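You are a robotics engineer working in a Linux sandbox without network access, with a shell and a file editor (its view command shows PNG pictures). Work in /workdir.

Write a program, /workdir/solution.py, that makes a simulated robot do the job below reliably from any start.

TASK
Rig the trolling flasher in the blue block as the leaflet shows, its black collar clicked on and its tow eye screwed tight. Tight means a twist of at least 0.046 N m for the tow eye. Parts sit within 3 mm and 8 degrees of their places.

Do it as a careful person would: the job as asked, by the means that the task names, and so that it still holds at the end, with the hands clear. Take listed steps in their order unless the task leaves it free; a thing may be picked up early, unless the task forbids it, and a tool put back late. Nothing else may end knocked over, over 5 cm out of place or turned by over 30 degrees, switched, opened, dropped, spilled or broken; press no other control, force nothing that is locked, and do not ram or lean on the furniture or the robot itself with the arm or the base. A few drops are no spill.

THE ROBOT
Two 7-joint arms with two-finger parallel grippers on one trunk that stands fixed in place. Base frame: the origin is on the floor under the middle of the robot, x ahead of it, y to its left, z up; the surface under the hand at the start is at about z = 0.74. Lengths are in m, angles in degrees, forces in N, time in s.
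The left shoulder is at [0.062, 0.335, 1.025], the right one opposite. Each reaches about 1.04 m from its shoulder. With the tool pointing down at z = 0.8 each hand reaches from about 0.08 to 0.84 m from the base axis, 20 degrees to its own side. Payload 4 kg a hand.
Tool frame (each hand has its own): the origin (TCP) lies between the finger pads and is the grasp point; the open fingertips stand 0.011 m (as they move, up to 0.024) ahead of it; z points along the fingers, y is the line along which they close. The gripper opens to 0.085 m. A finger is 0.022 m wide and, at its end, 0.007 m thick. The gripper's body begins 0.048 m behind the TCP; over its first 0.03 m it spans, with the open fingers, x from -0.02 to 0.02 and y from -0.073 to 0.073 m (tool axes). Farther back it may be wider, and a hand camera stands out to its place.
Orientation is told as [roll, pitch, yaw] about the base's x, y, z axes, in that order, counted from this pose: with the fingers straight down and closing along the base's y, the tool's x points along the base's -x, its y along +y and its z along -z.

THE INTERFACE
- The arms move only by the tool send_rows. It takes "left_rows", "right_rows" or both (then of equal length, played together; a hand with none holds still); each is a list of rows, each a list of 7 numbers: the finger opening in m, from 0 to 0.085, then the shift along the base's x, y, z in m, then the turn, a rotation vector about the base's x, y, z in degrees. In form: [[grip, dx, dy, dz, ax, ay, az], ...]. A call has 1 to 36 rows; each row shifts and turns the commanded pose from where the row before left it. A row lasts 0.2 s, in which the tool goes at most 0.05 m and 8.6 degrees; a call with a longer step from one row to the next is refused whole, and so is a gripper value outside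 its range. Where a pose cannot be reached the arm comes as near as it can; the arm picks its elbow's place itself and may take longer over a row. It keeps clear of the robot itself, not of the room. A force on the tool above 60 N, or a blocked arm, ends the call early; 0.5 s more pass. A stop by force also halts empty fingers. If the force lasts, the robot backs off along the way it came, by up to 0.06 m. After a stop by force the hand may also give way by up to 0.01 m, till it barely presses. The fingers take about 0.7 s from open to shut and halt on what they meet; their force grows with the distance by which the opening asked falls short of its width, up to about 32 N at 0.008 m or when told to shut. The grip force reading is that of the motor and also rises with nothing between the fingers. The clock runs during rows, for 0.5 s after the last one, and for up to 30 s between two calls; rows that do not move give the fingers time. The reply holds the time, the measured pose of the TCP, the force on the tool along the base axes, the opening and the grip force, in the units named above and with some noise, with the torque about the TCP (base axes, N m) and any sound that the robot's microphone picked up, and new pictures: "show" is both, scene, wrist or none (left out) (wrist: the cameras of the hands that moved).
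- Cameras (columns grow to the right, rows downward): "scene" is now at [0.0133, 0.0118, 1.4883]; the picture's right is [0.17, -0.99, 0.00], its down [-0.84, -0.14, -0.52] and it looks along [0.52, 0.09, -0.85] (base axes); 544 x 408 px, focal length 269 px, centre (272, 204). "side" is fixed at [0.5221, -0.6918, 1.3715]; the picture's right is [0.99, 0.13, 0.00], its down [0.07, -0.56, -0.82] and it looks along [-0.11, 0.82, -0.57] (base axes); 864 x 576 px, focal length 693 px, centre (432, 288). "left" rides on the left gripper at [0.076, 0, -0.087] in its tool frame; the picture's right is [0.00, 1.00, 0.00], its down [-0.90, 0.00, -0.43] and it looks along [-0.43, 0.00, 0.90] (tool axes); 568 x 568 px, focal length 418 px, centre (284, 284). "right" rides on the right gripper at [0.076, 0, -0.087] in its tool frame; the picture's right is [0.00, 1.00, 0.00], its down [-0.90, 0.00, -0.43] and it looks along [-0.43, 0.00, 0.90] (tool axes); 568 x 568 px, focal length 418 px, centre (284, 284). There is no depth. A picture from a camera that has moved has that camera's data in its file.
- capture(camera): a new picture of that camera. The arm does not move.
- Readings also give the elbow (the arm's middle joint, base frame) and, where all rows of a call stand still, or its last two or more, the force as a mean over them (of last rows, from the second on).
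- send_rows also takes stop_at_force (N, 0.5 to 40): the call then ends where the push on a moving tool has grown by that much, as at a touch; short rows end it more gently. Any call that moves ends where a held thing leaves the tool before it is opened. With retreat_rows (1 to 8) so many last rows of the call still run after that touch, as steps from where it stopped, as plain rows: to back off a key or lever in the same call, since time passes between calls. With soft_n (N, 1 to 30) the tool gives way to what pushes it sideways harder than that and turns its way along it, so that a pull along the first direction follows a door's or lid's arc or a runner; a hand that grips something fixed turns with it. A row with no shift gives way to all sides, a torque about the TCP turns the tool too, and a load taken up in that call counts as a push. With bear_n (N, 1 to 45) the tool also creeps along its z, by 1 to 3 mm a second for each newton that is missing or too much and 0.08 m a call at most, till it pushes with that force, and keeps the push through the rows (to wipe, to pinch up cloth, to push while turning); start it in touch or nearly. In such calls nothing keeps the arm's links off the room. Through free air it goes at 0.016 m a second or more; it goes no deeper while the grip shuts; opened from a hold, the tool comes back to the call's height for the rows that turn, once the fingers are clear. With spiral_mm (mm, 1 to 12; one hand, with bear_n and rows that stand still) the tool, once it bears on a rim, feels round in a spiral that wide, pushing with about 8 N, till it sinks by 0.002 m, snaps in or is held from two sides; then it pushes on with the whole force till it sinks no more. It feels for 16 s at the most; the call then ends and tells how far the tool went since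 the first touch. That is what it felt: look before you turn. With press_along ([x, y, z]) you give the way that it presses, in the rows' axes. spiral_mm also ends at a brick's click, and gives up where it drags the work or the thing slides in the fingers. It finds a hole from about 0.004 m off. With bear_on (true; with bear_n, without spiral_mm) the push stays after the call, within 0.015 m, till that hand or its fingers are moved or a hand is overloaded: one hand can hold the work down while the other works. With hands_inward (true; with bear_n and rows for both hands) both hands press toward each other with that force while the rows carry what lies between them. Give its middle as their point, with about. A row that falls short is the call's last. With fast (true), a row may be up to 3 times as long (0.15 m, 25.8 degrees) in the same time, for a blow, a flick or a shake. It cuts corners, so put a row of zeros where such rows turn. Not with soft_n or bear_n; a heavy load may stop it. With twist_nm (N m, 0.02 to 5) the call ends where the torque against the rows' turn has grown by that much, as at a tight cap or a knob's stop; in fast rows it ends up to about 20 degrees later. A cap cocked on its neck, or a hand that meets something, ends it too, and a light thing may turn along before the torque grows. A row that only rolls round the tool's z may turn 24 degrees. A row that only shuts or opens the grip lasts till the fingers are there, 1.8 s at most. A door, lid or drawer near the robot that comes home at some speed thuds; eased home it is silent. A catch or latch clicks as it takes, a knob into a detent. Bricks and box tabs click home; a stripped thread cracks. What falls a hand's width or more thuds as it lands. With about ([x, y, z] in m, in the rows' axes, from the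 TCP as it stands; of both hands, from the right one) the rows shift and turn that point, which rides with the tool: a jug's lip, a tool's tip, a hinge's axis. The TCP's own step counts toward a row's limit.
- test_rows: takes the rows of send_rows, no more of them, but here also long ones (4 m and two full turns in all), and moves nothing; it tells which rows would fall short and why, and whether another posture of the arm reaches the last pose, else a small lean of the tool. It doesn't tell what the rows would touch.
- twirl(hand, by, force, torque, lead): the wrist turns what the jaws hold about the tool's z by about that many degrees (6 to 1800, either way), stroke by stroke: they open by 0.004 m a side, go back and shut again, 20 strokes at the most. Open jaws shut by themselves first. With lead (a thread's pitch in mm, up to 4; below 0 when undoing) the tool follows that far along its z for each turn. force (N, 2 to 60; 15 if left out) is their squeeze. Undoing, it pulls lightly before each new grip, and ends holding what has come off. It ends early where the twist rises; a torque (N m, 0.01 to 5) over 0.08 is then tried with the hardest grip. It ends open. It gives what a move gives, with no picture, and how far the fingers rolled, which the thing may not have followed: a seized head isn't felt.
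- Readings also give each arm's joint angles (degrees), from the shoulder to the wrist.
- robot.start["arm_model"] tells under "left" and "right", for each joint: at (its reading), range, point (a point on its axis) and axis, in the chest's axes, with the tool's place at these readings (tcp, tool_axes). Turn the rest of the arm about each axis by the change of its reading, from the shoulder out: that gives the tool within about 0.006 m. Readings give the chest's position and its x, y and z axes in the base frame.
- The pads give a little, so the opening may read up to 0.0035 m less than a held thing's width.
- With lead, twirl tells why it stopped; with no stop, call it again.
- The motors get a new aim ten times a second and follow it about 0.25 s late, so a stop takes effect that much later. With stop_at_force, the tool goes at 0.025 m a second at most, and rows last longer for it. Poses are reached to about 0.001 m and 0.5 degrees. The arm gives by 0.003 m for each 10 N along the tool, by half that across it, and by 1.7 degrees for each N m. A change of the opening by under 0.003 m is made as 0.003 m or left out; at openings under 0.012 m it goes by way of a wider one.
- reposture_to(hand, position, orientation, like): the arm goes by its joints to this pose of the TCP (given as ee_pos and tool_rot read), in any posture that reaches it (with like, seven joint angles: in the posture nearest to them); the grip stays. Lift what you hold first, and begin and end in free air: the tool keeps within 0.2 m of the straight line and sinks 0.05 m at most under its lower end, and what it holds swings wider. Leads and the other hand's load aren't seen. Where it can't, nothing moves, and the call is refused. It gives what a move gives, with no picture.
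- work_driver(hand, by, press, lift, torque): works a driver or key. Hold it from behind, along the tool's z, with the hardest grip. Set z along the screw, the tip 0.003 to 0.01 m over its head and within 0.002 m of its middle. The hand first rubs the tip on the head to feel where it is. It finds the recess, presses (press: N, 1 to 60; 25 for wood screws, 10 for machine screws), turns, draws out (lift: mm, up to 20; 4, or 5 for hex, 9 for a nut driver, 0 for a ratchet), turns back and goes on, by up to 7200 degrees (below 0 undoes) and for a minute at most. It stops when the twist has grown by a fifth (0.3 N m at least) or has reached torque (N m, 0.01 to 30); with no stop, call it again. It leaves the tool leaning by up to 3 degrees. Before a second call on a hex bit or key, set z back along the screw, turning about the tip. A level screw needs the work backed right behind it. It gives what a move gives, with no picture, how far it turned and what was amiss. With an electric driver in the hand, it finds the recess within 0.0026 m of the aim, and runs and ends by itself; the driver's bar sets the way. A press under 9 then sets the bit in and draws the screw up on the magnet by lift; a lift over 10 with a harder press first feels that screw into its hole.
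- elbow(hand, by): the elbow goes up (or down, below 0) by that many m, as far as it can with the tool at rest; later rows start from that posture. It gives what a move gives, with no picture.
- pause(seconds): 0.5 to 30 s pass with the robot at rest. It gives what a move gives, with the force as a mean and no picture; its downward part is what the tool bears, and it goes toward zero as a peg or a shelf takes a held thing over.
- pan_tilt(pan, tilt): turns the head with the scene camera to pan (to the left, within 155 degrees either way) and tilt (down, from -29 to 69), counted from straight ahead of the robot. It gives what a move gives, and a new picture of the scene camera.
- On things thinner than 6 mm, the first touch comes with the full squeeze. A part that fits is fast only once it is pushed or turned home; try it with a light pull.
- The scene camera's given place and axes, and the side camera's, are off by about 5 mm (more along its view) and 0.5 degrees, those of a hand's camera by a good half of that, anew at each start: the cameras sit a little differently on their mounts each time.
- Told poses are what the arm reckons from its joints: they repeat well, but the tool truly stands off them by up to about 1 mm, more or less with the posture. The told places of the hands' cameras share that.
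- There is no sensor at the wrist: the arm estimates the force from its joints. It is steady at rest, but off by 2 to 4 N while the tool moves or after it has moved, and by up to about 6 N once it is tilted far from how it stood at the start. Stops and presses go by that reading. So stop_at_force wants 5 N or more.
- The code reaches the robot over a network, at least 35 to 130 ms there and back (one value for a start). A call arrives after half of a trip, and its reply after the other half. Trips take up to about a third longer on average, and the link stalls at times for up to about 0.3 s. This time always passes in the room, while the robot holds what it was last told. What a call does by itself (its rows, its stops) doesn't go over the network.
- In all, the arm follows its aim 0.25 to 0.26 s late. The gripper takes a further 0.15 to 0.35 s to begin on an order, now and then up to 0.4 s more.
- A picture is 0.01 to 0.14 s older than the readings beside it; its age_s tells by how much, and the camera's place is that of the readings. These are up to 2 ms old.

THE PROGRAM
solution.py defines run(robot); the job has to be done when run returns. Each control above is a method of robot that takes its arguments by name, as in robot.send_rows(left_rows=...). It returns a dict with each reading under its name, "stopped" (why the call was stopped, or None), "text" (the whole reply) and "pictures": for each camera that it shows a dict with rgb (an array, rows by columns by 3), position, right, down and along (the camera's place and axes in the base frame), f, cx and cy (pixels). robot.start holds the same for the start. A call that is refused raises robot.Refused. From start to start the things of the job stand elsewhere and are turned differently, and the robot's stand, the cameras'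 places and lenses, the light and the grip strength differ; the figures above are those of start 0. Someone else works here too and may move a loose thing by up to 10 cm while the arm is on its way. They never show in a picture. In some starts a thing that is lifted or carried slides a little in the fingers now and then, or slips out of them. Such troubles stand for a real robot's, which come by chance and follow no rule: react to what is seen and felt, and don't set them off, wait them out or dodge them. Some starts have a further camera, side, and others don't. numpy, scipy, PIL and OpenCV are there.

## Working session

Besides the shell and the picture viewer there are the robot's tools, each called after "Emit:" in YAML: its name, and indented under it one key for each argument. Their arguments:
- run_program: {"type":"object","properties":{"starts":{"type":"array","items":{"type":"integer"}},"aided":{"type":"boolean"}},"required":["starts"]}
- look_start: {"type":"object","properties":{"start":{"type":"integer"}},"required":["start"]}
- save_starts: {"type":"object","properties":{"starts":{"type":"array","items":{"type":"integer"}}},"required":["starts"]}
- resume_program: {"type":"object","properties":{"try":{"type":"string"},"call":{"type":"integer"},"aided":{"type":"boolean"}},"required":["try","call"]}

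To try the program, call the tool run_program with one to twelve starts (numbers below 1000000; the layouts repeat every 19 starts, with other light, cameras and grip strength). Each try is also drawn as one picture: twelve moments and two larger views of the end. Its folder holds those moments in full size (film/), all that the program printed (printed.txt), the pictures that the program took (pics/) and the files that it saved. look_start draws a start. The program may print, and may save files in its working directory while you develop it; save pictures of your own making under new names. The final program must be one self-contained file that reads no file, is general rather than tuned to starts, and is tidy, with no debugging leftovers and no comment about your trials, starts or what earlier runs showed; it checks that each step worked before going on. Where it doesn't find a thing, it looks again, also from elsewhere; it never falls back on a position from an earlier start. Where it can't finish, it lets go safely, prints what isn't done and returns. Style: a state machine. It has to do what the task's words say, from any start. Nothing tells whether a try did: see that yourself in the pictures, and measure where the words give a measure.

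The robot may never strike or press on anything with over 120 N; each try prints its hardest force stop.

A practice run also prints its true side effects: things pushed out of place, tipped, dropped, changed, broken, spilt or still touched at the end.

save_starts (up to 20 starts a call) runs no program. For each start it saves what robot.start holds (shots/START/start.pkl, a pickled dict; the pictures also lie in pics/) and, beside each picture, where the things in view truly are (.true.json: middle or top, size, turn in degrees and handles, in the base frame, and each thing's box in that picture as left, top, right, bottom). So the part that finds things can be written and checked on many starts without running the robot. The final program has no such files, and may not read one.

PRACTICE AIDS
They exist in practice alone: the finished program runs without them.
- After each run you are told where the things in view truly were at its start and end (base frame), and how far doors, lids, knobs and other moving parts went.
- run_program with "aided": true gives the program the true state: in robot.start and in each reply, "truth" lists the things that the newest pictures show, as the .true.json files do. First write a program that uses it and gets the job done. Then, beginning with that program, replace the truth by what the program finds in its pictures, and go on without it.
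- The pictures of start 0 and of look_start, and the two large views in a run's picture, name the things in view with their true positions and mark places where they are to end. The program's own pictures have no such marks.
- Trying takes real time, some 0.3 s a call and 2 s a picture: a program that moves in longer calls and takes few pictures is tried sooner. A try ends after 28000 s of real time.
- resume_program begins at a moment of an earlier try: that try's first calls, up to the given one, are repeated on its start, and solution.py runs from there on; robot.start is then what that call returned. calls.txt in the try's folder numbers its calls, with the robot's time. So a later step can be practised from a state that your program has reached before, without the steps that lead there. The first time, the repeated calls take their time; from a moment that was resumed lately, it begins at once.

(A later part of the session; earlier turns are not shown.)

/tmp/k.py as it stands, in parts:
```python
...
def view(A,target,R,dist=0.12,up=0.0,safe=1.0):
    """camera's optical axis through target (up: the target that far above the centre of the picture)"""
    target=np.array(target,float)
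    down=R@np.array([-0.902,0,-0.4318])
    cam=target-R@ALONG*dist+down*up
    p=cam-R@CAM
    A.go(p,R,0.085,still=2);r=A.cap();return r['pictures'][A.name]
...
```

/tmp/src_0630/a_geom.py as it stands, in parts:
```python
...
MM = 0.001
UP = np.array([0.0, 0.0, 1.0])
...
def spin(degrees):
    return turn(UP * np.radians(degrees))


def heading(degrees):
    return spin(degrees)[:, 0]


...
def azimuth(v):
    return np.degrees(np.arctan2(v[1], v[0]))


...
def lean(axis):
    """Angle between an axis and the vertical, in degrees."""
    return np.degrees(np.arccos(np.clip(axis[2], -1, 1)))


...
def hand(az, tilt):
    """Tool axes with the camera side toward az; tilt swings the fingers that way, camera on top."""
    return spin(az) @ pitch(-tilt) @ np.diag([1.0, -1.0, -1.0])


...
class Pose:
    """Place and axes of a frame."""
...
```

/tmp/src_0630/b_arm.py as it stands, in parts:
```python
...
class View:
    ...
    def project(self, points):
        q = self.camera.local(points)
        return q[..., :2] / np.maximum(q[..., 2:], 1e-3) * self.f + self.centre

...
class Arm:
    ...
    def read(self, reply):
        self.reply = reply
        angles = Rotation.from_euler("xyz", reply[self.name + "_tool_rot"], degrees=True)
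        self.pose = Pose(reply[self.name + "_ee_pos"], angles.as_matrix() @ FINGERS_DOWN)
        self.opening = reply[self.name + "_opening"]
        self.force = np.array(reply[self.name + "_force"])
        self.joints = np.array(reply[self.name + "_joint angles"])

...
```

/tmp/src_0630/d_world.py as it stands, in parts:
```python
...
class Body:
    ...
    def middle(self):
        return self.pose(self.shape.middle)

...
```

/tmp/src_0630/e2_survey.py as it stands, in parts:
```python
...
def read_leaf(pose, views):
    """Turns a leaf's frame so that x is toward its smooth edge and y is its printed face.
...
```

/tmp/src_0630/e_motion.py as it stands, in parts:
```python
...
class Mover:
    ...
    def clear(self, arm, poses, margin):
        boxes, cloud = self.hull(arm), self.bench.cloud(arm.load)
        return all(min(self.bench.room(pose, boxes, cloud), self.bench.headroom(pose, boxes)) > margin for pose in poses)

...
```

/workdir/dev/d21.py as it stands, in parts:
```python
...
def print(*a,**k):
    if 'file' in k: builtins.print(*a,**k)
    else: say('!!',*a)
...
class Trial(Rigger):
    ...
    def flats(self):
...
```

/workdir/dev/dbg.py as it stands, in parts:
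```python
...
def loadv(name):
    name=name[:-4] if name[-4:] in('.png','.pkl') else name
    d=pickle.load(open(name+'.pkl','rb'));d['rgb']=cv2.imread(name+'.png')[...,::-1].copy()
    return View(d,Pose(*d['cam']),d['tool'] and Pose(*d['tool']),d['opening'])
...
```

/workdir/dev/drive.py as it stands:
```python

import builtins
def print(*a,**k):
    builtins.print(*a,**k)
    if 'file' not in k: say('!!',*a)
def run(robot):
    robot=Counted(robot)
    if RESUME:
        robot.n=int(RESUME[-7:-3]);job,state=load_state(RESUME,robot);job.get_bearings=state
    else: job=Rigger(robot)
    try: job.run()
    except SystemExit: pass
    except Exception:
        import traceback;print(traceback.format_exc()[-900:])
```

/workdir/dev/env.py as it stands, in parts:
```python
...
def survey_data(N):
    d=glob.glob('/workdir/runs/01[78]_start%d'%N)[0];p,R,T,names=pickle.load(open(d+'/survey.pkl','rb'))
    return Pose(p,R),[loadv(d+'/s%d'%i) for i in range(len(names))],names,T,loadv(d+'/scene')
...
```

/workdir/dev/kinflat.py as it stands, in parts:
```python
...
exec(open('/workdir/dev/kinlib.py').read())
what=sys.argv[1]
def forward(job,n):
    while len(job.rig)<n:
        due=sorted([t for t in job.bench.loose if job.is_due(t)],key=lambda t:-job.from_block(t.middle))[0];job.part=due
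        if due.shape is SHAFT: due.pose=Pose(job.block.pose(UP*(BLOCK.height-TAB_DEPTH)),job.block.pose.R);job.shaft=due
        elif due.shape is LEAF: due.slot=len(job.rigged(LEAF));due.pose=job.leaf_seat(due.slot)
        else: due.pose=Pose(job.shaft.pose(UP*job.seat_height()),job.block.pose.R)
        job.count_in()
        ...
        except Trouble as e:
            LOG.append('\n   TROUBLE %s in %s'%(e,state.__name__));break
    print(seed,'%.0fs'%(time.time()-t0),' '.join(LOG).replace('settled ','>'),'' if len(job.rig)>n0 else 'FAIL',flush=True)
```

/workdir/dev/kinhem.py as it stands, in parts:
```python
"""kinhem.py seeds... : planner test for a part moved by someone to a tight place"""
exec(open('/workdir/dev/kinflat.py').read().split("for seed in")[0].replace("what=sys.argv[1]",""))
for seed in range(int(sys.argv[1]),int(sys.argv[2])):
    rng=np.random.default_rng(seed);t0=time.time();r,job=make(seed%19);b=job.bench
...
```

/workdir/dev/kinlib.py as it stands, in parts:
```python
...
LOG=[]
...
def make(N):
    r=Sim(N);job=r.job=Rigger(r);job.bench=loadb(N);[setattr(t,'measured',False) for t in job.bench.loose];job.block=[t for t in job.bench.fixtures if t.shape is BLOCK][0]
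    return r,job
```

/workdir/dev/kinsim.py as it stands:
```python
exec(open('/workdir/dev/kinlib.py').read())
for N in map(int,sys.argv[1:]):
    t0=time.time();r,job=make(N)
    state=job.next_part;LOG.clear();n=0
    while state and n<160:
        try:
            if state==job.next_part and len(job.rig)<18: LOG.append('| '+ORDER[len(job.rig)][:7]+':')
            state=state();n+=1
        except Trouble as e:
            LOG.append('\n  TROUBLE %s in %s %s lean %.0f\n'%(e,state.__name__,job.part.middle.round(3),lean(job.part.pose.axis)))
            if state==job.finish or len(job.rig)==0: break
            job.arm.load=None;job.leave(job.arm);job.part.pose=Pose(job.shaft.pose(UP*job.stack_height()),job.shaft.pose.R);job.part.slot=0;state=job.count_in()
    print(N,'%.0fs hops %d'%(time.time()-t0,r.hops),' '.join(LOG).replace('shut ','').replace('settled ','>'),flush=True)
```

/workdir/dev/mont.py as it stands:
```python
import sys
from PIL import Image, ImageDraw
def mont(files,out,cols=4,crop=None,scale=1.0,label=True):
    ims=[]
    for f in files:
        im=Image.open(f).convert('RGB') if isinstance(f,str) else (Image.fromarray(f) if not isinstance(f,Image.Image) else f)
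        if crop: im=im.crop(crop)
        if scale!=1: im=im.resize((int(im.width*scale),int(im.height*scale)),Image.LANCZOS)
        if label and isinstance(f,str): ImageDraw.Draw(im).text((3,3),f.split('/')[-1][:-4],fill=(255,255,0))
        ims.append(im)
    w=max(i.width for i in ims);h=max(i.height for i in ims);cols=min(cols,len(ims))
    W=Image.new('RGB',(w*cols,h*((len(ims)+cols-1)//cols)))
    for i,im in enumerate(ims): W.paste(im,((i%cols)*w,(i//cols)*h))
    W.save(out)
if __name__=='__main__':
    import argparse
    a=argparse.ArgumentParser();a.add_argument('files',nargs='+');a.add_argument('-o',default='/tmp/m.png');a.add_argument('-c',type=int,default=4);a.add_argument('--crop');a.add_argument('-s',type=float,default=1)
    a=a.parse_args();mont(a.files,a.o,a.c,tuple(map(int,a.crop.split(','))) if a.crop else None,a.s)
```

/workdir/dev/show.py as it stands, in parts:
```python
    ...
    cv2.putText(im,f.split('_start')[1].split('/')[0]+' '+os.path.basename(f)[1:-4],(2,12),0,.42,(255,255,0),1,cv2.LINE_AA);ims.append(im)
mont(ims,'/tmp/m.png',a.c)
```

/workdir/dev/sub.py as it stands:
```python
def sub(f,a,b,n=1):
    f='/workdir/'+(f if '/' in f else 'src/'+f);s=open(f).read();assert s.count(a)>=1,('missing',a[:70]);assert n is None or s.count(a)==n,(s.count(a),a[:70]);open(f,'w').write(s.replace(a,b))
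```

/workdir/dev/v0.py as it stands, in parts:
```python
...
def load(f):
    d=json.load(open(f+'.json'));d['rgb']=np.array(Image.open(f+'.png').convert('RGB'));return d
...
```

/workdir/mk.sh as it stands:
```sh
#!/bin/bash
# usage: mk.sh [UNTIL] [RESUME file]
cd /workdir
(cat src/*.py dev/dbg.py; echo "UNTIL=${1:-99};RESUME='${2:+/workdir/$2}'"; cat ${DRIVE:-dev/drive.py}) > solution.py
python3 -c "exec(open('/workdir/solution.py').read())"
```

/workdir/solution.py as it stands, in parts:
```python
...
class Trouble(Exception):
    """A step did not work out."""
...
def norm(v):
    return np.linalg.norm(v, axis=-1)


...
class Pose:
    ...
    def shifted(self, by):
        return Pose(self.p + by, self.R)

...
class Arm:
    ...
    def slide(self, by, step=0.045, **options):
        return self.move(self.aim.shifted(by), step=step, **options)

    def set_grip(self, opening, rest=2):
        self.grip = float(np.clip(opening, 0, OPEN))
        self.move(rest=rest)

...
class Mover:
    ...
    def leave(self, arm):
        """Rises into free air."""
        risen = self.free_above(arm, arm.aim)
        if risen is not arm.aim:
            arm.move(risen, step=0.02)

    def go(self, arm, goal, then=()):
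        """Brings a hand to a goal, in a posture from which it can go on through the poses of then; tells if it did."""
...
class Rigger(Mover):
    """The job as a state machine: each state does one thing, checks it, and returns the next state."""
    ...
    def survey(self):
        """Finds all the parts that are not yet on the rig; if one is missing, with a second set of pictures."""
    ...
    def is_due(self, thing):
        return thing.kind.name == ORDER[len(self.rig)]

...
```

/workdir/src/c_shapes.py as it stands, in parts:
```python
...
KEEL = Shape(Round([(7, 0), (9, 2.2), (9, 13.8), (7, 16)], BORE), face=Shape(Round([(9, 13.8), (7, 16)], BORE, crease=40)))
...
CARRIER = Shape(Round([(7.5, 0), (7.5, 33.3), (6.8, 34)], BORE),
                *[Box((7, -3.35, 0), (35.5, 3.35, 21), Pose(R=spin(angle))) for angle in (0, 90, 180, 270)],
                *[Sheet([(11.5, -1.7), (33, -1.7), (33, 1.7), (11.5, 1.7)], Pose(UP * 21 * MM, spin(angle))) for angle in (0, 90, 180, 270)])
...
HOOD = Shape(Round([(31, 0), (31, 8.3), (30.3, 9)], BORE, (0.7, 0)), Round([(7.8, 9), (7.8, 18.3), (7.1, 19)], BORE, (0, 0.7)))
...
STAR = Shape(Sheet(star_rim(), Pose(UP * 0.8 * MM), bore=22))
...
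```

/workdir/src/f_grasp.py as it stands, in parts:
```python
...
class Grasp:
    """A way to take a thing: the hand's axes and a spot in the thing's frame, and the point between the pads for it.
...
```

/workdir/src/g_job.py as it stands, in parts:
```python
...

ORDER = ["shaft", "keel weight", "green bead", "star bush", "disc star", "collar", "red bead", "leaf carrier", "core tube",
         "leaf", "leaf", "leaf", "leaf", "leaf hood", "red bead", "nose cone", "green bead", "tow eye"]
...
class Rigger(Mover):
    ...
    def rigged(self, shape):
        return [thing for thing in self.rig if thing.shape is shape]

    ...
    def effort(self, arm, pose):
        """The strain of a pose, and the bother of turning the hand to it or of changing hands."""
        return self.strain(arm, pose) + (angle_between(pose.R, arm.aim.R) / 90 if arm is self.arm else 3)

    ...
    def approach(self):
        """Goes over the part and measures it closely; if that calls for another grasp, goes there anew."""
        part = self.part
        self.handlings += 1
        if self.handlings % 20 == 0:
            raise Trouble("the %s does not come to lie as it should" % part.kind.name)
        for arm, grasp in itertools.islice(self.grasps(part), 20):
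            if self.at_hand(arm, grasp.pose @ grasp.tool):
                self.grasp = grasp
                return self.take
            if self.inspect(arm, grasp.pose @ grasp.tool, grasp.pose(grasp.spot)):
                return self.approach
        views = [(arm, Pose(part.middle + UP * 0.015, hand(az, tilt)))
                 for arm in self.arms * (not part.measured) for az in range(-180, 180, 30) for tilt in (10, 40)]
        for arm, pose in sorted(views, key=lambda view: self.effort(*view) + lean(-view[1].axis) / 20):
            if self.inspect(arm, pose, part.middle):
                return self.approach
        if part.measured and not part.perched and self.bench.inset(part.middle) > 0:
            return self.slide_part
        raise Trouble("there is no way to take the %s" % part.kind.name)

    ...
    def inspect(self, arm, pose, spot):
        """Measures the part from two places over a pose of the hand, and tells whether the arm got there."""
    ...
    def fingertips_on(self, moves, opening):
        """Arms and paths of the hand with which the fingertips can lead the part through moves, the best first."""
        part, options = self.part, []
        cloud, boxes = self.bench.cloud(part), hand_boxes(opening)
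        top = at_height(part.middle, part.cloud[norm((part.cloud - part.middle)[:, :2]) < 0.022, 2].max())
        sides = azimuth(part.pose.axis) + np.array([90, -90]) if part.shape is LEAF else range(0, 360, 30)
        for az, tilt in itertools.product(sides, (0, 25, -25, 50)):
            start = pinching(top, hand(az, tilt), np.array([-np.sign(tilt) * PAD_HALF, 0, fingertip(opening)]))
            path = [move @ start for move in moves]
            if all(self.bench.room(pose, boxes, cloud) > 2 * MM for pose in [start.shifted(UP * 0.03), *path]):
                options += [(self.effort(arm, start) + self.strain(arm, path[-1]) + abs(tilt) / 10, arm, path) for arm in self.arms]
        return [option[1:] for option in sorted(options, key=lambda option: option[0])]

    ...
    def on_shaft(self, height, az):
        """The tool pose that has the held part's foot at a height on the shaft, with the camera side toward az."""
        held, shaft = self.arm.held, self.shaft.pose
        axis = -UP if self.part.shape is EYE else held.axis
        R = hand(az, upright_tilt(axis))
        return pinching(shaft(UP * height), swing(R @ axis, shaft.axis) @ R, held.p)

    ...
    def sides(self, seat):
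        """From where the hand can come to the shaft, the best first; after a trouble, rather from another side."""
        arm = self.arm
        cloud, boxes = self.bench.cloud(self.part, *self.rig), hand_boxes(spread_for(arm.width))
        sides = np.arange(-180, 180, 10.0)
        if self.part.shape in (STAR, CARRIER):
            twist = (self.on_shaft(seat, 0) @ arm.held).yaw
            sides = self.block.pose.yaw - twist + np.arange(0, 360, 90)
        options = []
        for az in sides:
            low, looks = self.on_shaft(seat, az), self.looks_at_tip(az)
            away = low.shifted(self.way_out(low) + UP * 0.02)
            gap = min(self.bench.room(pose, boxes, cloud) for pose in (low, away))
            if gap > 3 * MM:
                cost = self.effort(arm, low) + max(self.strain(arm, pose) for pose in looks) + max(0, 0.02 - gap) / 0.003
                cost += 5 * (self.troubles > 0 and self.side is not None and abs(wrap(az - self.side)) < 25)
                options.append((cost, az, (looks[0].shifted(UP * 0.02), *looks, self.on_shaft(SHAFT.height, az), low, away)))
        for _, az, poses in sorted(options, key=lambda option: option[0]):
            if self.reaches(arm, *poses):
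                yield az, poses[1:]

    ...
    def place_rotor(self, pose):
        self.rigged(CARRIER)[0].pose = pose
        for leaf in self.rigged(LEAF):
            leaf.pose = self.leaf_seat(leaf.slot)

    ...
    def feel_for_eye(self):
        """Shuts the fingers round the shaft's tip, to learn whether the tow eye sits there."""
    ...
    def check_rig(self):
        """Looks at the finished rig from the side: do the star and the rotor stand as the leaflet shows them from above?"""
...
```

```bash
cd /workdir && python3 - <<'EOF'
import sys;sys.path.insert(0,'/workdir/dev')
from sub import sub
sub('g_job.py','''        sides = np.arange(-180, 180, 10.0)
        if self.part.shape in (STAR, CARRIER):
            twist = (self.on_shaft(seat, 0) @ arm.held).yaw
            sides = self.block.pose.yaw - twist + np.arange(0, 360, 90)
        options = []
        for az in sides:
            low, looks''','''        square, options = self.block.pose.yaw - (self.on_shaft(seat, 0) @ arm.held).yaw, []
        for angle in range(0, 360, 10):
            az = square + angle
            low, looks''')
sub('g_job.py','''                cost += 5 * (self.troubles > 0''','''                cost += {STAR: 12, CARRIER: 4}.get(self.part.shape, 0) * (angle % 90 > 0)
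                cost += 5 * (self.troubles > 0''')
sub('g_job.py','''        views = [(arm, Pose(part.middle + UP * 0.015, hand(az, tilt)))
                 for arm in self.arms * (not part.measured) for az in range(-180, 180, 30) for tilt in (10, 40)]
        for arm, pose in sorted(views, key=lambda view: self.effort(*view) + lean(-view[1].axis) / 20):
            if self.inspect(arm, pose, part.middle):
                return self.approach
''','''        for aside in (0, 0.045, 0.08) * (not part.measured):
            spot = part.middle + UP * 0.015 + aside * heading(azimuth(part.middle - self.block.pose.p))
            views = [(arm, Pose(spot, hand(az, tilt))) for arm in self.arms for az in range(-180, 180, 30) for tilt in (10, 40)]
            for arm, pose in sorted(views, key=lambda view: self.effort(*view) + lean(-view[1].axis) / 20):
                if self.inspect(arm, pose, part.middle):
                    return self.approach
''')
sub('g_job.py','''else range(0, 360, 30)
        for az, tilt in itertools.product(sides, (0, 25, -25, 50)):''','''else range(0, 360, 15)
        for az, tilt in itertools.product(sides, (0, 25, -25, 38, -38, 50, 62)):''')
EOF
sed -i 's/for seed in range(int(sys.argv\[1\]),int(sys.argv\[2\])):/for seed in eval(sys.argv[1]):/' dev/kinhem.py
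(timeout 560 python3 dev/kinhem.py "[4,17,32,33,35,46]" > /tmp/h0 2>&1 &  timeout 560 python3 dev/kinsim.py 9 10 11 12 13 14 > /tmp/h1 2>&1; wait); cat /tmp/h0 | cut -c1-200; cat /tmp/h1
```

```text
4 40s red bead n=14 from block [-0.08  -0.021] gap 6: 
   TROUBLE there is no way to slide the red bead in slide_part FAIL
17 51s nose cone n=15 from block [ 0.062 -0.012] gap 5: touch r(-29,-24) -> [ 0.084 -0.051] (1s) shut r(73,51) >r(80,52) 
32 38s green bead n=16 from block [ 0.048 -0.036] gap 6: 
   TROUBLE there is no way to slide the green bead in slide_part FAIL
33 39s green bead n=16 from block [0.046 0.042] gap 5: 
   TROUBLE there is no way to slide the green bead in slide_part FAIL
35 29s green bead n=2 from block [ 0.063 -0.26 ] gap 6: touch r(135,61) -> [ 0.07  -0.305] (1s) shut r(-7,0) set down r(-19,-1) shut l(-94,51) >l(-90,52) 
46 9s leaf carrier n=7 from block [0.079 0.058] gap 8: shut l(-88,51) >l(-85,51) 
The flasher is rigged.
9 91s hops 89 | shaft: r(-89,-31) in 22.5 r(90,58) | keel we: r(90,52) >r(70,52) | green b: r(75,52) >r(65,52) | star bu: r(89,52) >r(70,52) | disc st: r(-55,-7) set down r(97,61) | disc st: l(-89,52) >l(-89,51) | collar: l(15,52) >l(-14,51) | red bea: l(30,52) >l(-9,51) | leaf ca: l(11,51) >l(-59,51) | core tu: r(0,51) >r(0,51) | leaf: r(-1,-8) in 1.0 r(-89,-8) | leaf: r(-4,-8) in 1.0 r(-179,-7) turned 15 r(-164,-7) | leaf: r(0,-8) in 1.0 r(105,-7) turned -60 r(45,-7) | leaf: r(-1,-8) in 1.0 r(-44,-8) turned 45 r(0,-8) | leaf ho: r(-47,52) >r(-4,51) | red bea: r(-179,0) set down r(115,-2) r(85,51) >r(70,52) | nose co: r(75,52) >r(65,52) | green b: r(-14,51) >r(-4,51) | tow eye: r(-9,0)
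The flasher is rigged.
10 83s hops 62 | shaft: l(-90,-32) in 22.5 l(-89,57) | keel we: l(-74,52) >l(-64,51) | green b: l(-74,51) >l(-64,51) | star bu: l(-48,52) >l(-64,51) | disc st: l(-124,-8) set down l(-101,61) | disc st: l(-89,52) >l(-89,51) | collar: l(-59,52) >l(-69,51) | red bea: l(-89,52) >l(-69,51) | leaf ca: l(-59,52) >l(-69,51) | core tu: l(0,52) >l(10,51) | leaf: r(-1,-8) in 1.0 r(-39,-8) turned 25 r(-14,-8) | leaf: r(0,-7) in 1.0 r(-104,-8) | leaf: r(0,-8) in 1.0 r(165,-7) turned 45 r(-149,-7) | leaf: r(-2,-8) in 1.0 r(120,-7) turned -30 r(90,-7) | leaf ho: r(68,52) >r(65,51) | red bea: r(75,52) >r(75,52) | nose co: r(105,52) >r(75,52) | green b: r(90,52) >r(80,52) | tow eye: r(78,0)
The flasher is rigged.
11 103s hops 90 | shaft: r(-90,-32) in 22.5 r(89,58) | keel we: r(74,52) >r(74,52) | green b: r(89,52) >r(69,52) | star bu: r(69,52) >r(74,52) | disc st: r(0,51) >r(89,52) | collar: r(104,52) >r(74,52) | red bea: l(14,51) >l(-15,52) | leaf ca: l(-138,34) set down l(-76,49) l(-61,51) >l(-75,51) | core tu: l(0,52) >l(-20,52) | leaf: r(0,-8) in 1.0 r(89,-7) | leaf: r(-2,-8) in 1.0 r(0,-7) | leaf: r(-2,-7) in 1.0 r(-90,-8) | leaf: r(-2,-8) in 1.0 r(179,-8) | leaf ho: r(58,52) >r(69,52) | red bea: r(104,51) >r(64,52) | nose co: r(89,51) >r(69,52) | green b: r(74,52) >r(64,52) | tow eye: r(0,38) set down r(-4,10) r(-105,-8) set down r(-8,61) r(-7,0)
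The flasher is rigged.
12 102s hops 95 | shaft: l(-90,-32) in 22.5 l(-90,58) | keel we: l(-45,51) >l(-75,52) | green b: l(-75,51) >l(-85,52) | star bu: r(89,51) >r(79,51) | disc st: r(104,51) set down r(99,53) | disc st: l(-102,7) set down l(-102,6) | disc st: l(-89,52) >l(-90,52) | collar: r(104,52) >r(74,51) | red bea: r(24,52) >r(79,51) | leaf ca: r(96,52) >r(74,51) | core tu: r(0,52) >r(79,51) | leaf: r(-2,-8) in 1.0 r(-90,-7) turned -15 r(-105,-7) | leaf: r(-2,-8) in 1.0 r(-15,-7) | leaf: r(0,-7) in 1.0 r(164,-8) turned 45 r(-150,-7) | leaf: r(-1,-8) in 1.0 r(119,-8) turned -30 r(89,-8) | leaf ho: r(85,52) >r(79,51) | red bea: l(-45,52) >l(-75,52) | nose co: l(-90,51) >l(-80,52) | green b: l(-75,51) >l(-75,52) | tow eye: l(-102,-7) set down l(-106,61) l(-76,0)
The flasher is rigged.
13 94s hops 84 | shaft: r(-90,-32) in 22.5 r(89,57) | keel we: r(135,51) >r(94,51) | green b: l(-105,52) >l(-85,52) | star bu: r(86,52) >r(89,51) | disc st: l(-90,51) >l(-90,52) | collar: l(74,52) >l(-85,52) | red bea: r(45,0) set down r(30,-1) r(90,51) >r(94,51) | leaf ca: r(9,51) >r(89,51) | core tu: l(0,52) >l(-90,52) | leaf: r(0,-8) in 1.0 r(89,-8) | leaf: r(0,-8) in 1.0 r(0,-8) | leaf: r(0,-8) in 1.0 r(-90,-7) | leaf: r(-2,-8) in 1.0 r(179,-7) | leaf ho: r(71,52) >r(84,51) | red bea: r(89,52) >r(89,51) | nose co: r(104,52) >r(84,51) | green b: r(74,51) >r(84,51) | tow eye: r(91,57) set down r(85,-13) r(86,0)
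```

```bash
cd /workdir; cat dev/tflat.py; cat dev/tsurvey.py | head -40; python3 -c "
import pickle;F=pickle.load(open('/tmp/flats.pkl','rb'));print(len(F),F[0])"
```

```text
"""survey of dropped things (run 021)"""
exec(open('/workdir/dev/env.py').read())
import time
class R: pass
Trial=Rigger
NAMES={'green rig bead':'green bead','red rig bead':'red bead','rotor leaf':'leaf','flasher shaft':'shaft','star collar':'collar'}
for N in sys.argv[1:]:
    d='/workdir/runs/021_start'+N;T,n=pickle.load(open(d+'/after.pkl','rb'));V=[loadv(d+'/s%d'%i) for i in range(n)]
    job,_=load_state(sorted(glob.glob(d+'/ck_*.st'))[1],R());t0=time.time();ims=[]
    for t in job.bench.loose: t.fallen=False
    job.misleading=[]
    def note(tag,th,prior,q,views):
        if th is None: print('none');return
        k=th.kind.name;tr=[t for t in T if NAMES.get(t['name'],t['name'])==k];e=''
        if tr: t=min(tr,key=lambda t:norm(t['centre']-th.middle));e='%s tilt %d yaw %d'%(np.round((th.middle-t['centre'])/MM,1),t['tilt'],t['yaw'])
        if tag=='survey':
            print('%-13s q %.2f'%(k,q),np.round(th.middle,3),'lean %.0f az %.0f ny %.0f'%(lean(th.pose.axis),azimuth(th.pose.axis),lean(th.pose.R[:,1])),e,'%.0fs'%(time.time()-t0),flush=True)
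        elif q>.3 and (not tr or norm(th.middle-t['centre'])>.003): print('   kept',k,'%.2f'%q,e)
    print('==',N,job.find_things(V))
    job.robot=Counted.__new__(Counted);_P(open('/workdir/dev/drop%s.st'%N,'wb')).dump(job.bench)
exec(open('/workdir/dev/env.py').read())
import time
class R:
    def __init__(s,N): s.start=pickle.load(open('/workdir/shots/%d/start.pkl'%N,'rb'))
for N in map(int,sys.argv[1:]):
    t0=time.time();B,V,names,T,sc=survey_data(N);TT,S=true_things(T)
    job=Rigger(R(N));job.bench=Bench(B);out=[]
    def note(tag,th,prior,q,views):
        k=th.kind.name;tr=[t for t in TT if t.kind.name==k];e='';out.append(q)
        if tr: t=min(tr,key=lambda t:norm(t.middle-th.middle));e='%s tilt %d'%(np.round((th.middle-t.middle)/MM,1),t.tilt)
        bad=q<.45 or (tr and (norm(th.middle-t.middle)>.0035 or abs(min(lean(th.pose.axis),180-lean(th.pose.axis))-min(t.tilt,180-t.tilt))>8 or k=='shaft' and th.pose.axis[1]>0))
        if bad: print('%-13s q %.2f'%(k,q),np.round(th.middle,3),'lean %.0f yaw %.0f'%(lean(th.pose.axis),th.pose.yaw),e)
    ok=job.find_things(V);b=job.bench
    job.robot=Counted.__new__(Counted);_P(open('/workdir/dev/bench%d.st'%N,'wb')).dump(b)
    fp=''
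    if os.environ.get('FP'):
        s=Search(b,V,b.board([0.06,0,0]),np.array([.3,.56]),2*MM);s.explain(*b.bodies());s.explain_room()
        fp=' '.join('%.2f'%s.find(k)[1] for k in list(KINDS.values())[2:])
    print('==',N,ok,round(time.time()-t0),' '.join('%.2f'%q for q in out),'|',fp,flush=True)
14 ('runs/021_start43/flat3_0_a.png', array([ 0.44807214, -0.0776781 ,  0.75864201]), array([[ 4.39019402e-01,  1.57302835e-05, -8.98477582e-01],
       [-8.98477580e-01, -5.17123873e-05, -4.39019402e-01],
       [-5.33683203e-05,  9.99999999e-01, -8.56943426e-06]]))
```

```bash
cd /workdir && cat > /tmp/t.py <<'EOF'
exec(open('/workdir/dev/env.py').read())
F=pickle.load(open('/tmp/flats.pkl','rb'));ims=[]
for i,(f,p,R) in enumerate(F):
    vs=[loadv(f)]+([loadv(f.replace('_a.','_b.'))] if os.path.exists(f.replace('_a.','_b.')) else [])
    P=Pose(p,R);Q=read_leaf(P,vs);print(i,f[5:],len(vs),np.round(np.diag(P.R.T@Q.R)).astype(int),'label up' if Q.R[2,1]>0 else 'plain up','lean y %.0f'%lean(Q.R[:,1]))
    v=vs[0];X,Z=np.meshgrid(np.linspace(-22,22,176),np.linspace(84,-4,352))
    ims.append(cv2.remap(v.rgb,*v.project(Q(np.dstack([X,0*X,Z])*MM)).astype(np.float32).transpose(2,0,1),cv2.INTER_CUBIC))
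mont(ims,'/tmp/m.png',7)
EOF
python3 /tmp/t.py; (timeout 500 python3 dev/tflat.py 44 53 56 > /tmp/h0 2>&1 & timeout 500 python3 dev/tsurvey.py 3 11 6 0 12 17 > /tmp/h1 2>&1; wait); cat /tmp/h0 /tmp/h1 | cut -c1-180
```

```text
0 021_start43/flat3_0_a.png 2 [ 1 -1 -1] plain up lean y 180
1 021_start44/flat0_1_a.png 2 [ 1 -1 -1] plain up lean y 180
2 021_start44/flat1_2_a.png 2 [ 1 -1 -1] plain up lean y 180
3 021_start44/flat2_3_a.png 2 [ 1 -1 -1] plain up lean y 180
4 021_start46/flat0_2_a.png 2 [ 1 -1 -1] plain up lean y 180
5 021_start46/flat3_1_a.png 2 [1 1 1] label up lean y 0
6 021_start48/flat0_1_a.png 2 [ 1 -1 -1] plain up lean y 180
7 021_start48/flat3_0_a.png 2 [1 1 1] label up lean y 0
8 021_start49/flat3_2_a.png 2 [ 1 -1 -1] plain up lean y 180
9 021_start51/flat0_1_a.png 2 [ 1 -1 -1] plain up lean y 180
10 021_start51/flat3_0_a.png 2 [ 1 -1 -1] plain up lean y 180
11 021_start53/flat1_2_a.png 2 [ 1 -1 -1] plain up lean y 180
12 021_start53/flat3_0_a.png 2 [ 1 -1 -1] plain up lean y 180
13 021_start56/flat1_1_a.png 2 [ 1 -1 -1] plain up lean y 180
   kept disc star 0.32 [-5.5 -7.9 -4.6] tilt 24 yaw -88
   kept collar 0.65 
   kept tow eye 0.66 
leaf hood     q 0.79 [ 0.357 -0.06   0.766] lean 0 az -114 ny 90 [-1.4 -0.1 -1. ] tilt 0 yaw -92 3s
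disc star     q 0.65 [0.494 0.258 0.784] lean 23 az 59 ny 110 [-0.9 -0.1  2.1] tilt 24 yaw -88 15s
shaft         q 0.58 [ 0.453 -0.049  0.784] lean 88 az -91 ny 76 [-1.5 -0.4 -0.1] tilt 90 yaw -1 62s
core tube     q 0.78 [ 0.494 -0.159  0.764] lean 89 az 46 ny 101 [ 0.2 -0.2  0.8] tilt 90 yaw -44 65s
leaf          q 0.84 [ 0.453 -0.146  0.758] lean 90 az 35 ny 0 [ 0.4  0.5 -0.8] tilt 90 yaw -57 76s
leaf          q 0.82 [ 0.384 -0.229  0.757] lean 90 az 161 ny 0 [-0.4 -0.7 -2.2] tilt 90 yaw -109 88s
leaf          q 0.81 [ 0.454 -0.331  0.759] lean 90 az 21 ny 0 [-0.4 -0.9 -0. ] tilt 90 yaw -68 99s
leaf          q 0.80 [ 0.363 -0.001  0.757] lean 90 az 119 ny 0 [-1.2 -0.2 -2.1] tilt 90 yaw -151 109s
nose cone     q 0.68 [ 0.416 -0.132  0.766] lean 0 az 15 ny 90 [-0.2 -0.3  0.1] tilt 0 yaw -75 111s
== 44 True
   kept collar 0.71 
   kept tow eye 0.78 
leaf carrier  q 0.68 [0.579 0.01  0.776] lean 0 az 89 ny 90 [-0.5  0.5 -2.6] tilt 7 yaw -175 6s
disc star     q 0.69 [0.584 0.075 0.757] lean 0 az 84 ny 90 [ 0.5  1.4 -1.7] tilt 0 yaw -95 17s
shaft         q 0.68 [ 0.553 -0.109  0.784] lean 89 az -91 ny 64 [-0.8 -0.2  0.3] tilt 90 yaw -1 54s
star bush     q 0.80 [0.534 0.065 0.767] lean 0 az 6 ny 90 [-0.1  0.4 -0.4] tilt 0 yaw 59 57s
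core tube     q 0.77 [ 0.663 -0.196  0.764] lean 91 az 5 ny 98 [-0.1  0.5  0.9] tilt 90 yaw 95 59s
leaf          q 0.84 [ 0.511 -0.228  0.76 ] lean 90 az 61 ny 0 [-0.2  1.7  0.7] tilt 90 yaw -30 68s
leaf          q 0.83 [ 0.606 -0.227  0.759] lean 90 az 141 ny 0 [-0.1  0.5 -0.3] tilt 90 yaw -129 76s
leaf          q 0.70 [ 0.471 -0.118  0.759] lean 90 az 67 ny 0 [-0.9  1.2  0.2] tilt 90 yaw -25 85s
leaf          q 0.78 [ 0.441 -0.119  0.761] lean 90 az 17 ny 0 [-15.8  -1.2   0.6] tilt 88 yaw 85 93s
== 53 True
   kept leaf carrier 0.63 [-1.6  3.7 -1.2] tilt 0 yaw -119
   kept collar 0.77 
   kept tow eye 0.74 
disc star     q 0.68 [0.493 0.299 0.759] lean 0 az 165 ny 90 [0.4 0.1 0.1] tilt 0 yaw -79 12s
shaft         q 0.64 [0.436 0.038 0.778] lean 82 az -90 ny 105 [0.8 0.  5.7] tilt 87 yaw -173 44s
core tube     q 0.81 [ 0.516 -0.037  0.784] lean 0 az 174 ny 90 [-0.3 -0.5  1. ] tilt 0 yaw -87 46s
leaf          q 0.88 [ 0.439 -0.077  0.759] lean 90 az 14 ny 0 [ 1.1  0.2 -0.1] tilt 90 yaw -77 56s
leaf          q 0.83 [0.324 0.014 0.759] lean 90 az 8 ny 0 [-1.4 -0.2 -0.2] tilt 90 yaw -80 65s
leaf          q 0.82 [0.355 0.083 0.758] lean 90 az 123 ny 0 [-1.1  0.4 -1. ] tilt 90 yaw 31 74s
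leaf          q 0.63 [0.36  0.03  0.775] lean 100 az 1 ny 90 [ 0.  -1.6  2. ] tilt 96 yaw -180 83s
nose cone     q 0.83 [ 0.436 -0.02   0.766] lean 0 az 72 ny 90 [-0.3 -0.5  0.7] tilt 0 yaw -92 84s
== 56 True
== 3 True 28 0.45 0.75 0.85 0.79 0.84 0.72 0.85 0.85 0.74 0.70 0.83 0.79 0.85 0.74 0.77 0.71 0.63 0.58 0.75 0.83 | 
== 11 True 29 0.49 0.73 0.83 0.77 0.73 0.70 0.86 0.92 0.75 0.71 0.80 0.73 0.83 0.73 0.68 0.63 0.60 0.52 0.57 0.90 | 
leaflet       q 0.44 [ 0.626 -0.007  0.768] lean 0 yaw 1 
== 6 True 32 0.44 0.76 0.80 0.79 0.76 0.70 0.87 0.67 0.73 0.67 0.81 0.64 0.76 0.69 0.68 0.66 0.70 0.64 0.75 0.78 | 
== 0 True 29 0.47 0.74 0.85 0.78 0.74 0.67 0.84 0.83 0.75 0.72 0.83 0.79 0.79 0.81 0.70 0.69 0.59 0.63 0.80 0.81 | 
== 12 True 29 0.46 0.73 0.79 0.80 0.69 0.61 0.80 0.87 0.73 0.67 0.80 0.70 0.76 0.73 0.73 0.67 0.62 0.58 0.71 0.86 | 
leaflet       q 0.40 [0.655 0.084 0.768] lean 0 yaw 5 
== 17 True 30 0.40 0.76 0.84 0.82 0.81 0.73 0.88 0.90 0.76 0.75 0.80 0.77 0.75 0.79 0.72 0.68 0.70 0.61 0.77 0.85 | 
```

View /tmp/m.png

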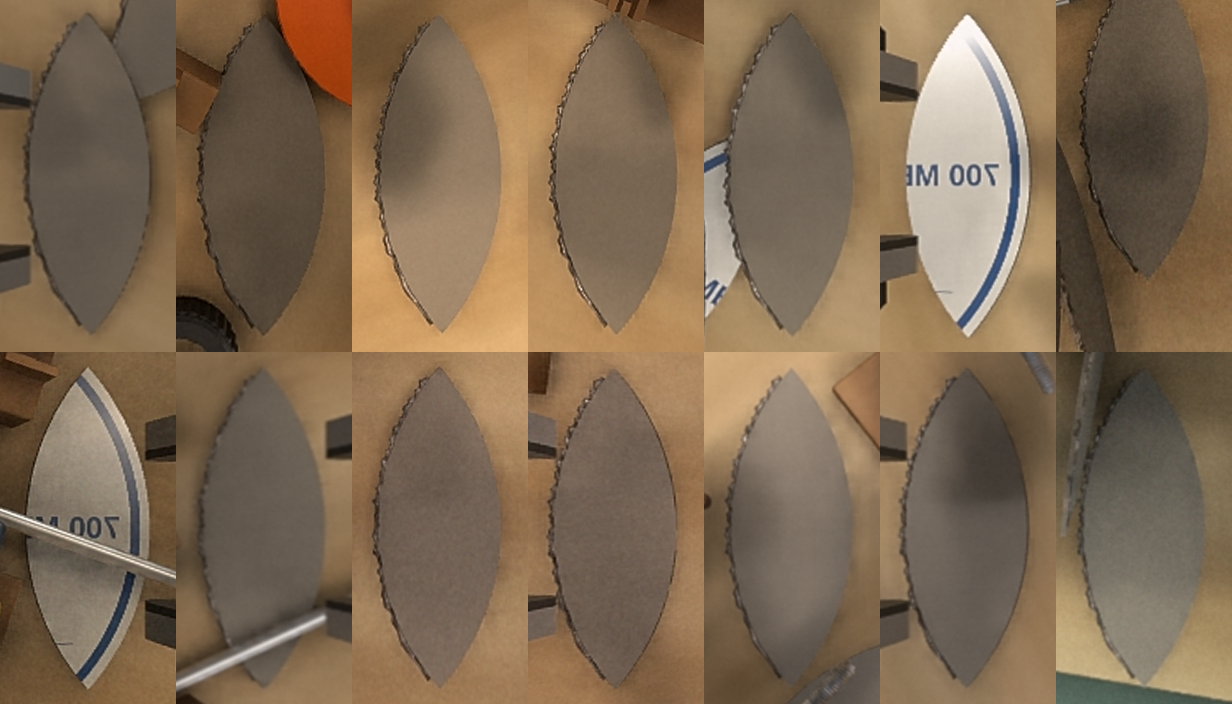

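```bash
cd /workdir && python3 - <<'EOF'
import pickle,glob,numpy as np
B=[pickle.load(open(glob.glob('/workdir/runs/01[78]_start%d'%N)[0]+'/survey.pkl','rb'))[0][:2].round(3).tolist() for N in range(19)]
B=np.array(B);D=np.linalg.norm(B[:,None]-B,axis=2)+np.eye(19);print(D.min(1).round(3))
open('/workdir/dev/d23.py','w').write(open('/workdir/dev/drive.py').read()+'''
BOARDS=np.array(%s)
# layout: (count of rigged parts, share of the way to the block)
PLAN={13:(9,.3),15:(11,.5),17:(12,0.),18:(10,.7),0:(12,.4),1:(9,0.15),2:(4,.3),3:(4,0.),4:(0,0.)}
_place=Rigger.place
def place(self):
    k=int(norm(BOARDS-self.bench.board.p[:2]).argmin());n,share=PLAN.get(k,(99,0))
    if len(self.rig)==n and self.is_due(self.part) and not getattr(self,'dropped',0):
        self.dropped=1;arm=self.arm;print('layout',k,'DROP',self.part.kind.name)
        if share:
            self.leave(arm);self.go(arm,arm.aim.shifted((self.block.pose.p-arm.aim.p)*[share,share,0]+[-.03,0,0]))
        load,arm.load=arm.load,None
        arm.set_grip(arm.width+.008,rest=3);arm.slide(UP*.02,step=.01);arm.set_grip(0,rest=3)
        arm.lost=arm.pose@arm.held
        raise Trouble('dropped on purpose')
    return _place(self)
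Rigger.place=place
'''%B.tolist())
EOF
DRIVE=dev/d23.py ./mk.sh; python3 -m pyflakes solution.py 2>/dev/null | head
```

```text
[0.014 0.04  0.035 0.015 0.01  0.    0.036 0.04  0.005 0.035 0.014 0.015
 0.    0.    0.005 0.05  0.    0.036 0.007]
```

```bash
cd /workdir && python3 - <<'EOF'
exec(open('/workdir/dev/env.py').read())
import re
S=[]
for N in range(19):
    T=survey_data(N)[3];S.append([round(float(x),3) for n in('keel weight','leaf hood','leaf carrier') for x in [t for t in T if t['name']==n][0]['centre'][:2]])
B=np.array(S);print((norm(B[:,None]-B)+np.eye(19)).min(1).round(2))
s=open('/workdir/dev/d23.py').read()
s=re.sub(r'BOARDS=.*','BOARDS=np.array(%s)'%S,s)
s=s.replace("k=int(norm(BOARDS-self.bench.board.p[:2]).argmin());","if not hasattr(self,'lay'): self.lay=int(norm(BOARDS-[x for sh in(KEEL,HOOD,CARRIER) for x in [t for t in self.bench.loose if t.shape is sh][0].middle[:2]]).argmin())\n    k=self.lay;")
open('/workdir/dev/d23.py','w').write(s)
EOF
tail -18 dev/d23.py | cut -c1-200; DRIVE=dev/d23.py ./mk.sh; cp -r src dev/bak/src_run023
```

```text
[0.3  0.18 0.21 0.21 0.13 0.15 0.15 0.13 0.13 0.3  0.18 0.21 0.35 0.23 0.23 0.21 0.25 0.21 0.13]

BOARDS=np.array([[0.462, 0.298, 0.34, 0.059, 0.536, 0.213], [0.464, 0.27, 0.423, -0.33, 0.563, 0.12], [0.449, 0.114, 0.376, -0.328, 0.395, 0.32], [0.368, 0.255, 0.354, -0.441, 0.315, -0.085], [0.264, 
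# layout: (count of rigged parts, share of the way to the block)
PLAN={13:(9,.3),15:(11,.5),17:(12,0.),18:(10,.7),0:(12,.4),1:(9,0.15),2:(4,.3),3:(4,0.),4:(0,0.)}
_place=Rigger.place
def place(self):
    if not hasattr(self,'lay'): self.lay=int(norm(BOARDS-[x for sh in(KEEL,HOOD,CARRIER) for x in [t for t in self.bench.loose if t.shape is sh][0].middle[:2]]).argmin())
    k=self.lay;n,share=PLAN.get(k,(99,0))
    if len(self.rig)==n and self.is_due(self.part) and not getattr(self,'dropped',0):
        self.dropped=1;arm=self.arm;print('layout',k,'DROP',self.part.kind.name)
        if share:
            self.leave(arm);self.go(arm,arm.aim.shifted((self.block.pose.p-arm.aim.p)*[share,share,0]+[-.03,0,0]))
        load,arm.load=arm.load,None
        arm.set_grip(arm.width+.008,rest=3);arm.slide(UP*.02,step=.01);arm.set_grip(0,rest=3)
        arm.lost=arm.pose@arm.held
        raise Trouble('dropped on purpose')
    return _place(self)
Rigger.place=place
```

```bash
cd /workdir && cat > /tmp/t.py <<'EOF'
exec(open('/workdir/dev/kinflat.py').read().split("for seed in")[0].replace("what=sys.argv[1]",""))
for N in eval(sys.argv[1]):
    t0=time.time();r,job=make(N);forward(job,17);LOG.clear();job.arm=job.arms[int(job.block.pose.p[1]>0)]
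    job.part=job.bench.loose[0];job.grasp=Grasp(Pose(),np.eye(3),UP,UP,.0128)
    s=job.feel_for_eye();assert s==job.tighten;s=s();s=s();s=s();assert s==job.finish,s
    for sh,a in((STAR,-28),(CARRIER,20),(STAR,9),(CARRIER,-40)):
        th=job.rigged(sh)[0];p=th.pose;th.pose=p@Pose(R=spin(a))
        if sh is CARRIER: job.place_rotor(th.pose)
        try:
            s=job.check_rig();assert s==job.turn_square;s()
        except Trouble as e: LOG.append('TROUBLE %s'%e)
        th.pose=p
        if sh is CARRIER: job.place_rotor(p)
    print(N,'%.0fs'%(time.time()-t0),r.hops,' '.join(LOG),flush=True)
EOF
(timeout 500 python3 /tmp/t.py "range(0,10)" > /tmp/h0 2>&1 & timeout 500 python3 /tmp/t.py "range(10,19)" > /tmp/h1 2>&1; wait); cat /tmp/h0 /tmp/h1 | cut -c1-200
```

```text
0 4s 21 swung 30 l(46,52) swung -22 l(-92,51) swung -11 l(42,51) TROUBLE the left arm finds no way
1 4s 21 swung 30 l(46,51) swung -22 l(-92,51) swung -11 l(42,51) TROUBLE the left arm finds no way
2 4s 16 TROUBLE the right arm finds no way swung -22 r(87,51) swung -11 r(-47,51) swung 42 r(1,52)
3 5s 22 swung 30 r(-43,51) swung -22 r(87,51) swung -11 r(-47,51) swung 42 r(1,52)
4 4s 15 swung 30 r(137,51) swung -22 r(88,51) swung -11 r(-46,51) TROUBLE the right arm finds no way
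5 3s 14 TROUBLE the left arm finds no way swung -22 l(-92,51) swung -11 l(42,51) swung 42 l(-88,51)
6 5s 20 swung 30 r(-43,52) swung -22 r(87,51) swung -11 r(-47,51) TROUBLE the right arm finds no way
7 1s 8 TROUBLE the left arm finds no way TROUBLE the left arm finds no way TROUBLE the left arm finds no way swung 42 l(-87,51)
8 5s 22 swung 30 r(-43,52) swung -22 r(87,51) swung -11 r(-47,52) TROUBLE the right arm finds no way
9 3s 15 TROUBLE the right arm finds no way swung -22 r(88,51) swung -11 r(-46,51) swung 42 r(92,51)
10 4s 24 swung 30 l(47,51) swung -22 l(-91,51) swung -11 l(43,51) swung 42 l(-87,51)
11 6s 21 swung 30 r(-43,52) swung -22 r(87,51) swung -11 r(-47,51) swung 42 r(1,51)
12 3s 13 TROUBLE the left arm finds no way swung -22 l(-92,51) swung -11 l(42,51) TROUBLE the left arm finds no way
13 4s 13 swung 30 r(136,51) swung -22 r(87,51) swung -11 r(-47,51) TROUBLE the right arm finds no way
14 5s 22 swung 30 r(-43,51) swung -22 r(87,51) swung -11 r(-47,52) TROUBLE the right arm finds no way
15 6s 22 swung 30 r(-43,52) swung -22 r(87,51) swung -11 r(-47,52) swung 42 r(91,51)
16 4s 13 TROUBLE the right arm finds no way swung -22 r(87,51) swung -11 r(-47,51) TROUBLE the right arm finds no way
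17 3s 13 TROUBLE the left arm finds no way swung -22 l(-91,51) swung -11 l(43,52) TROUBLE the left arm finds no way
18 8s 9 TROUBLE the left arm finds no way swung -22 l(-91,51) swung -11 l(43,52) TROUBLE the left arm finds no way
```

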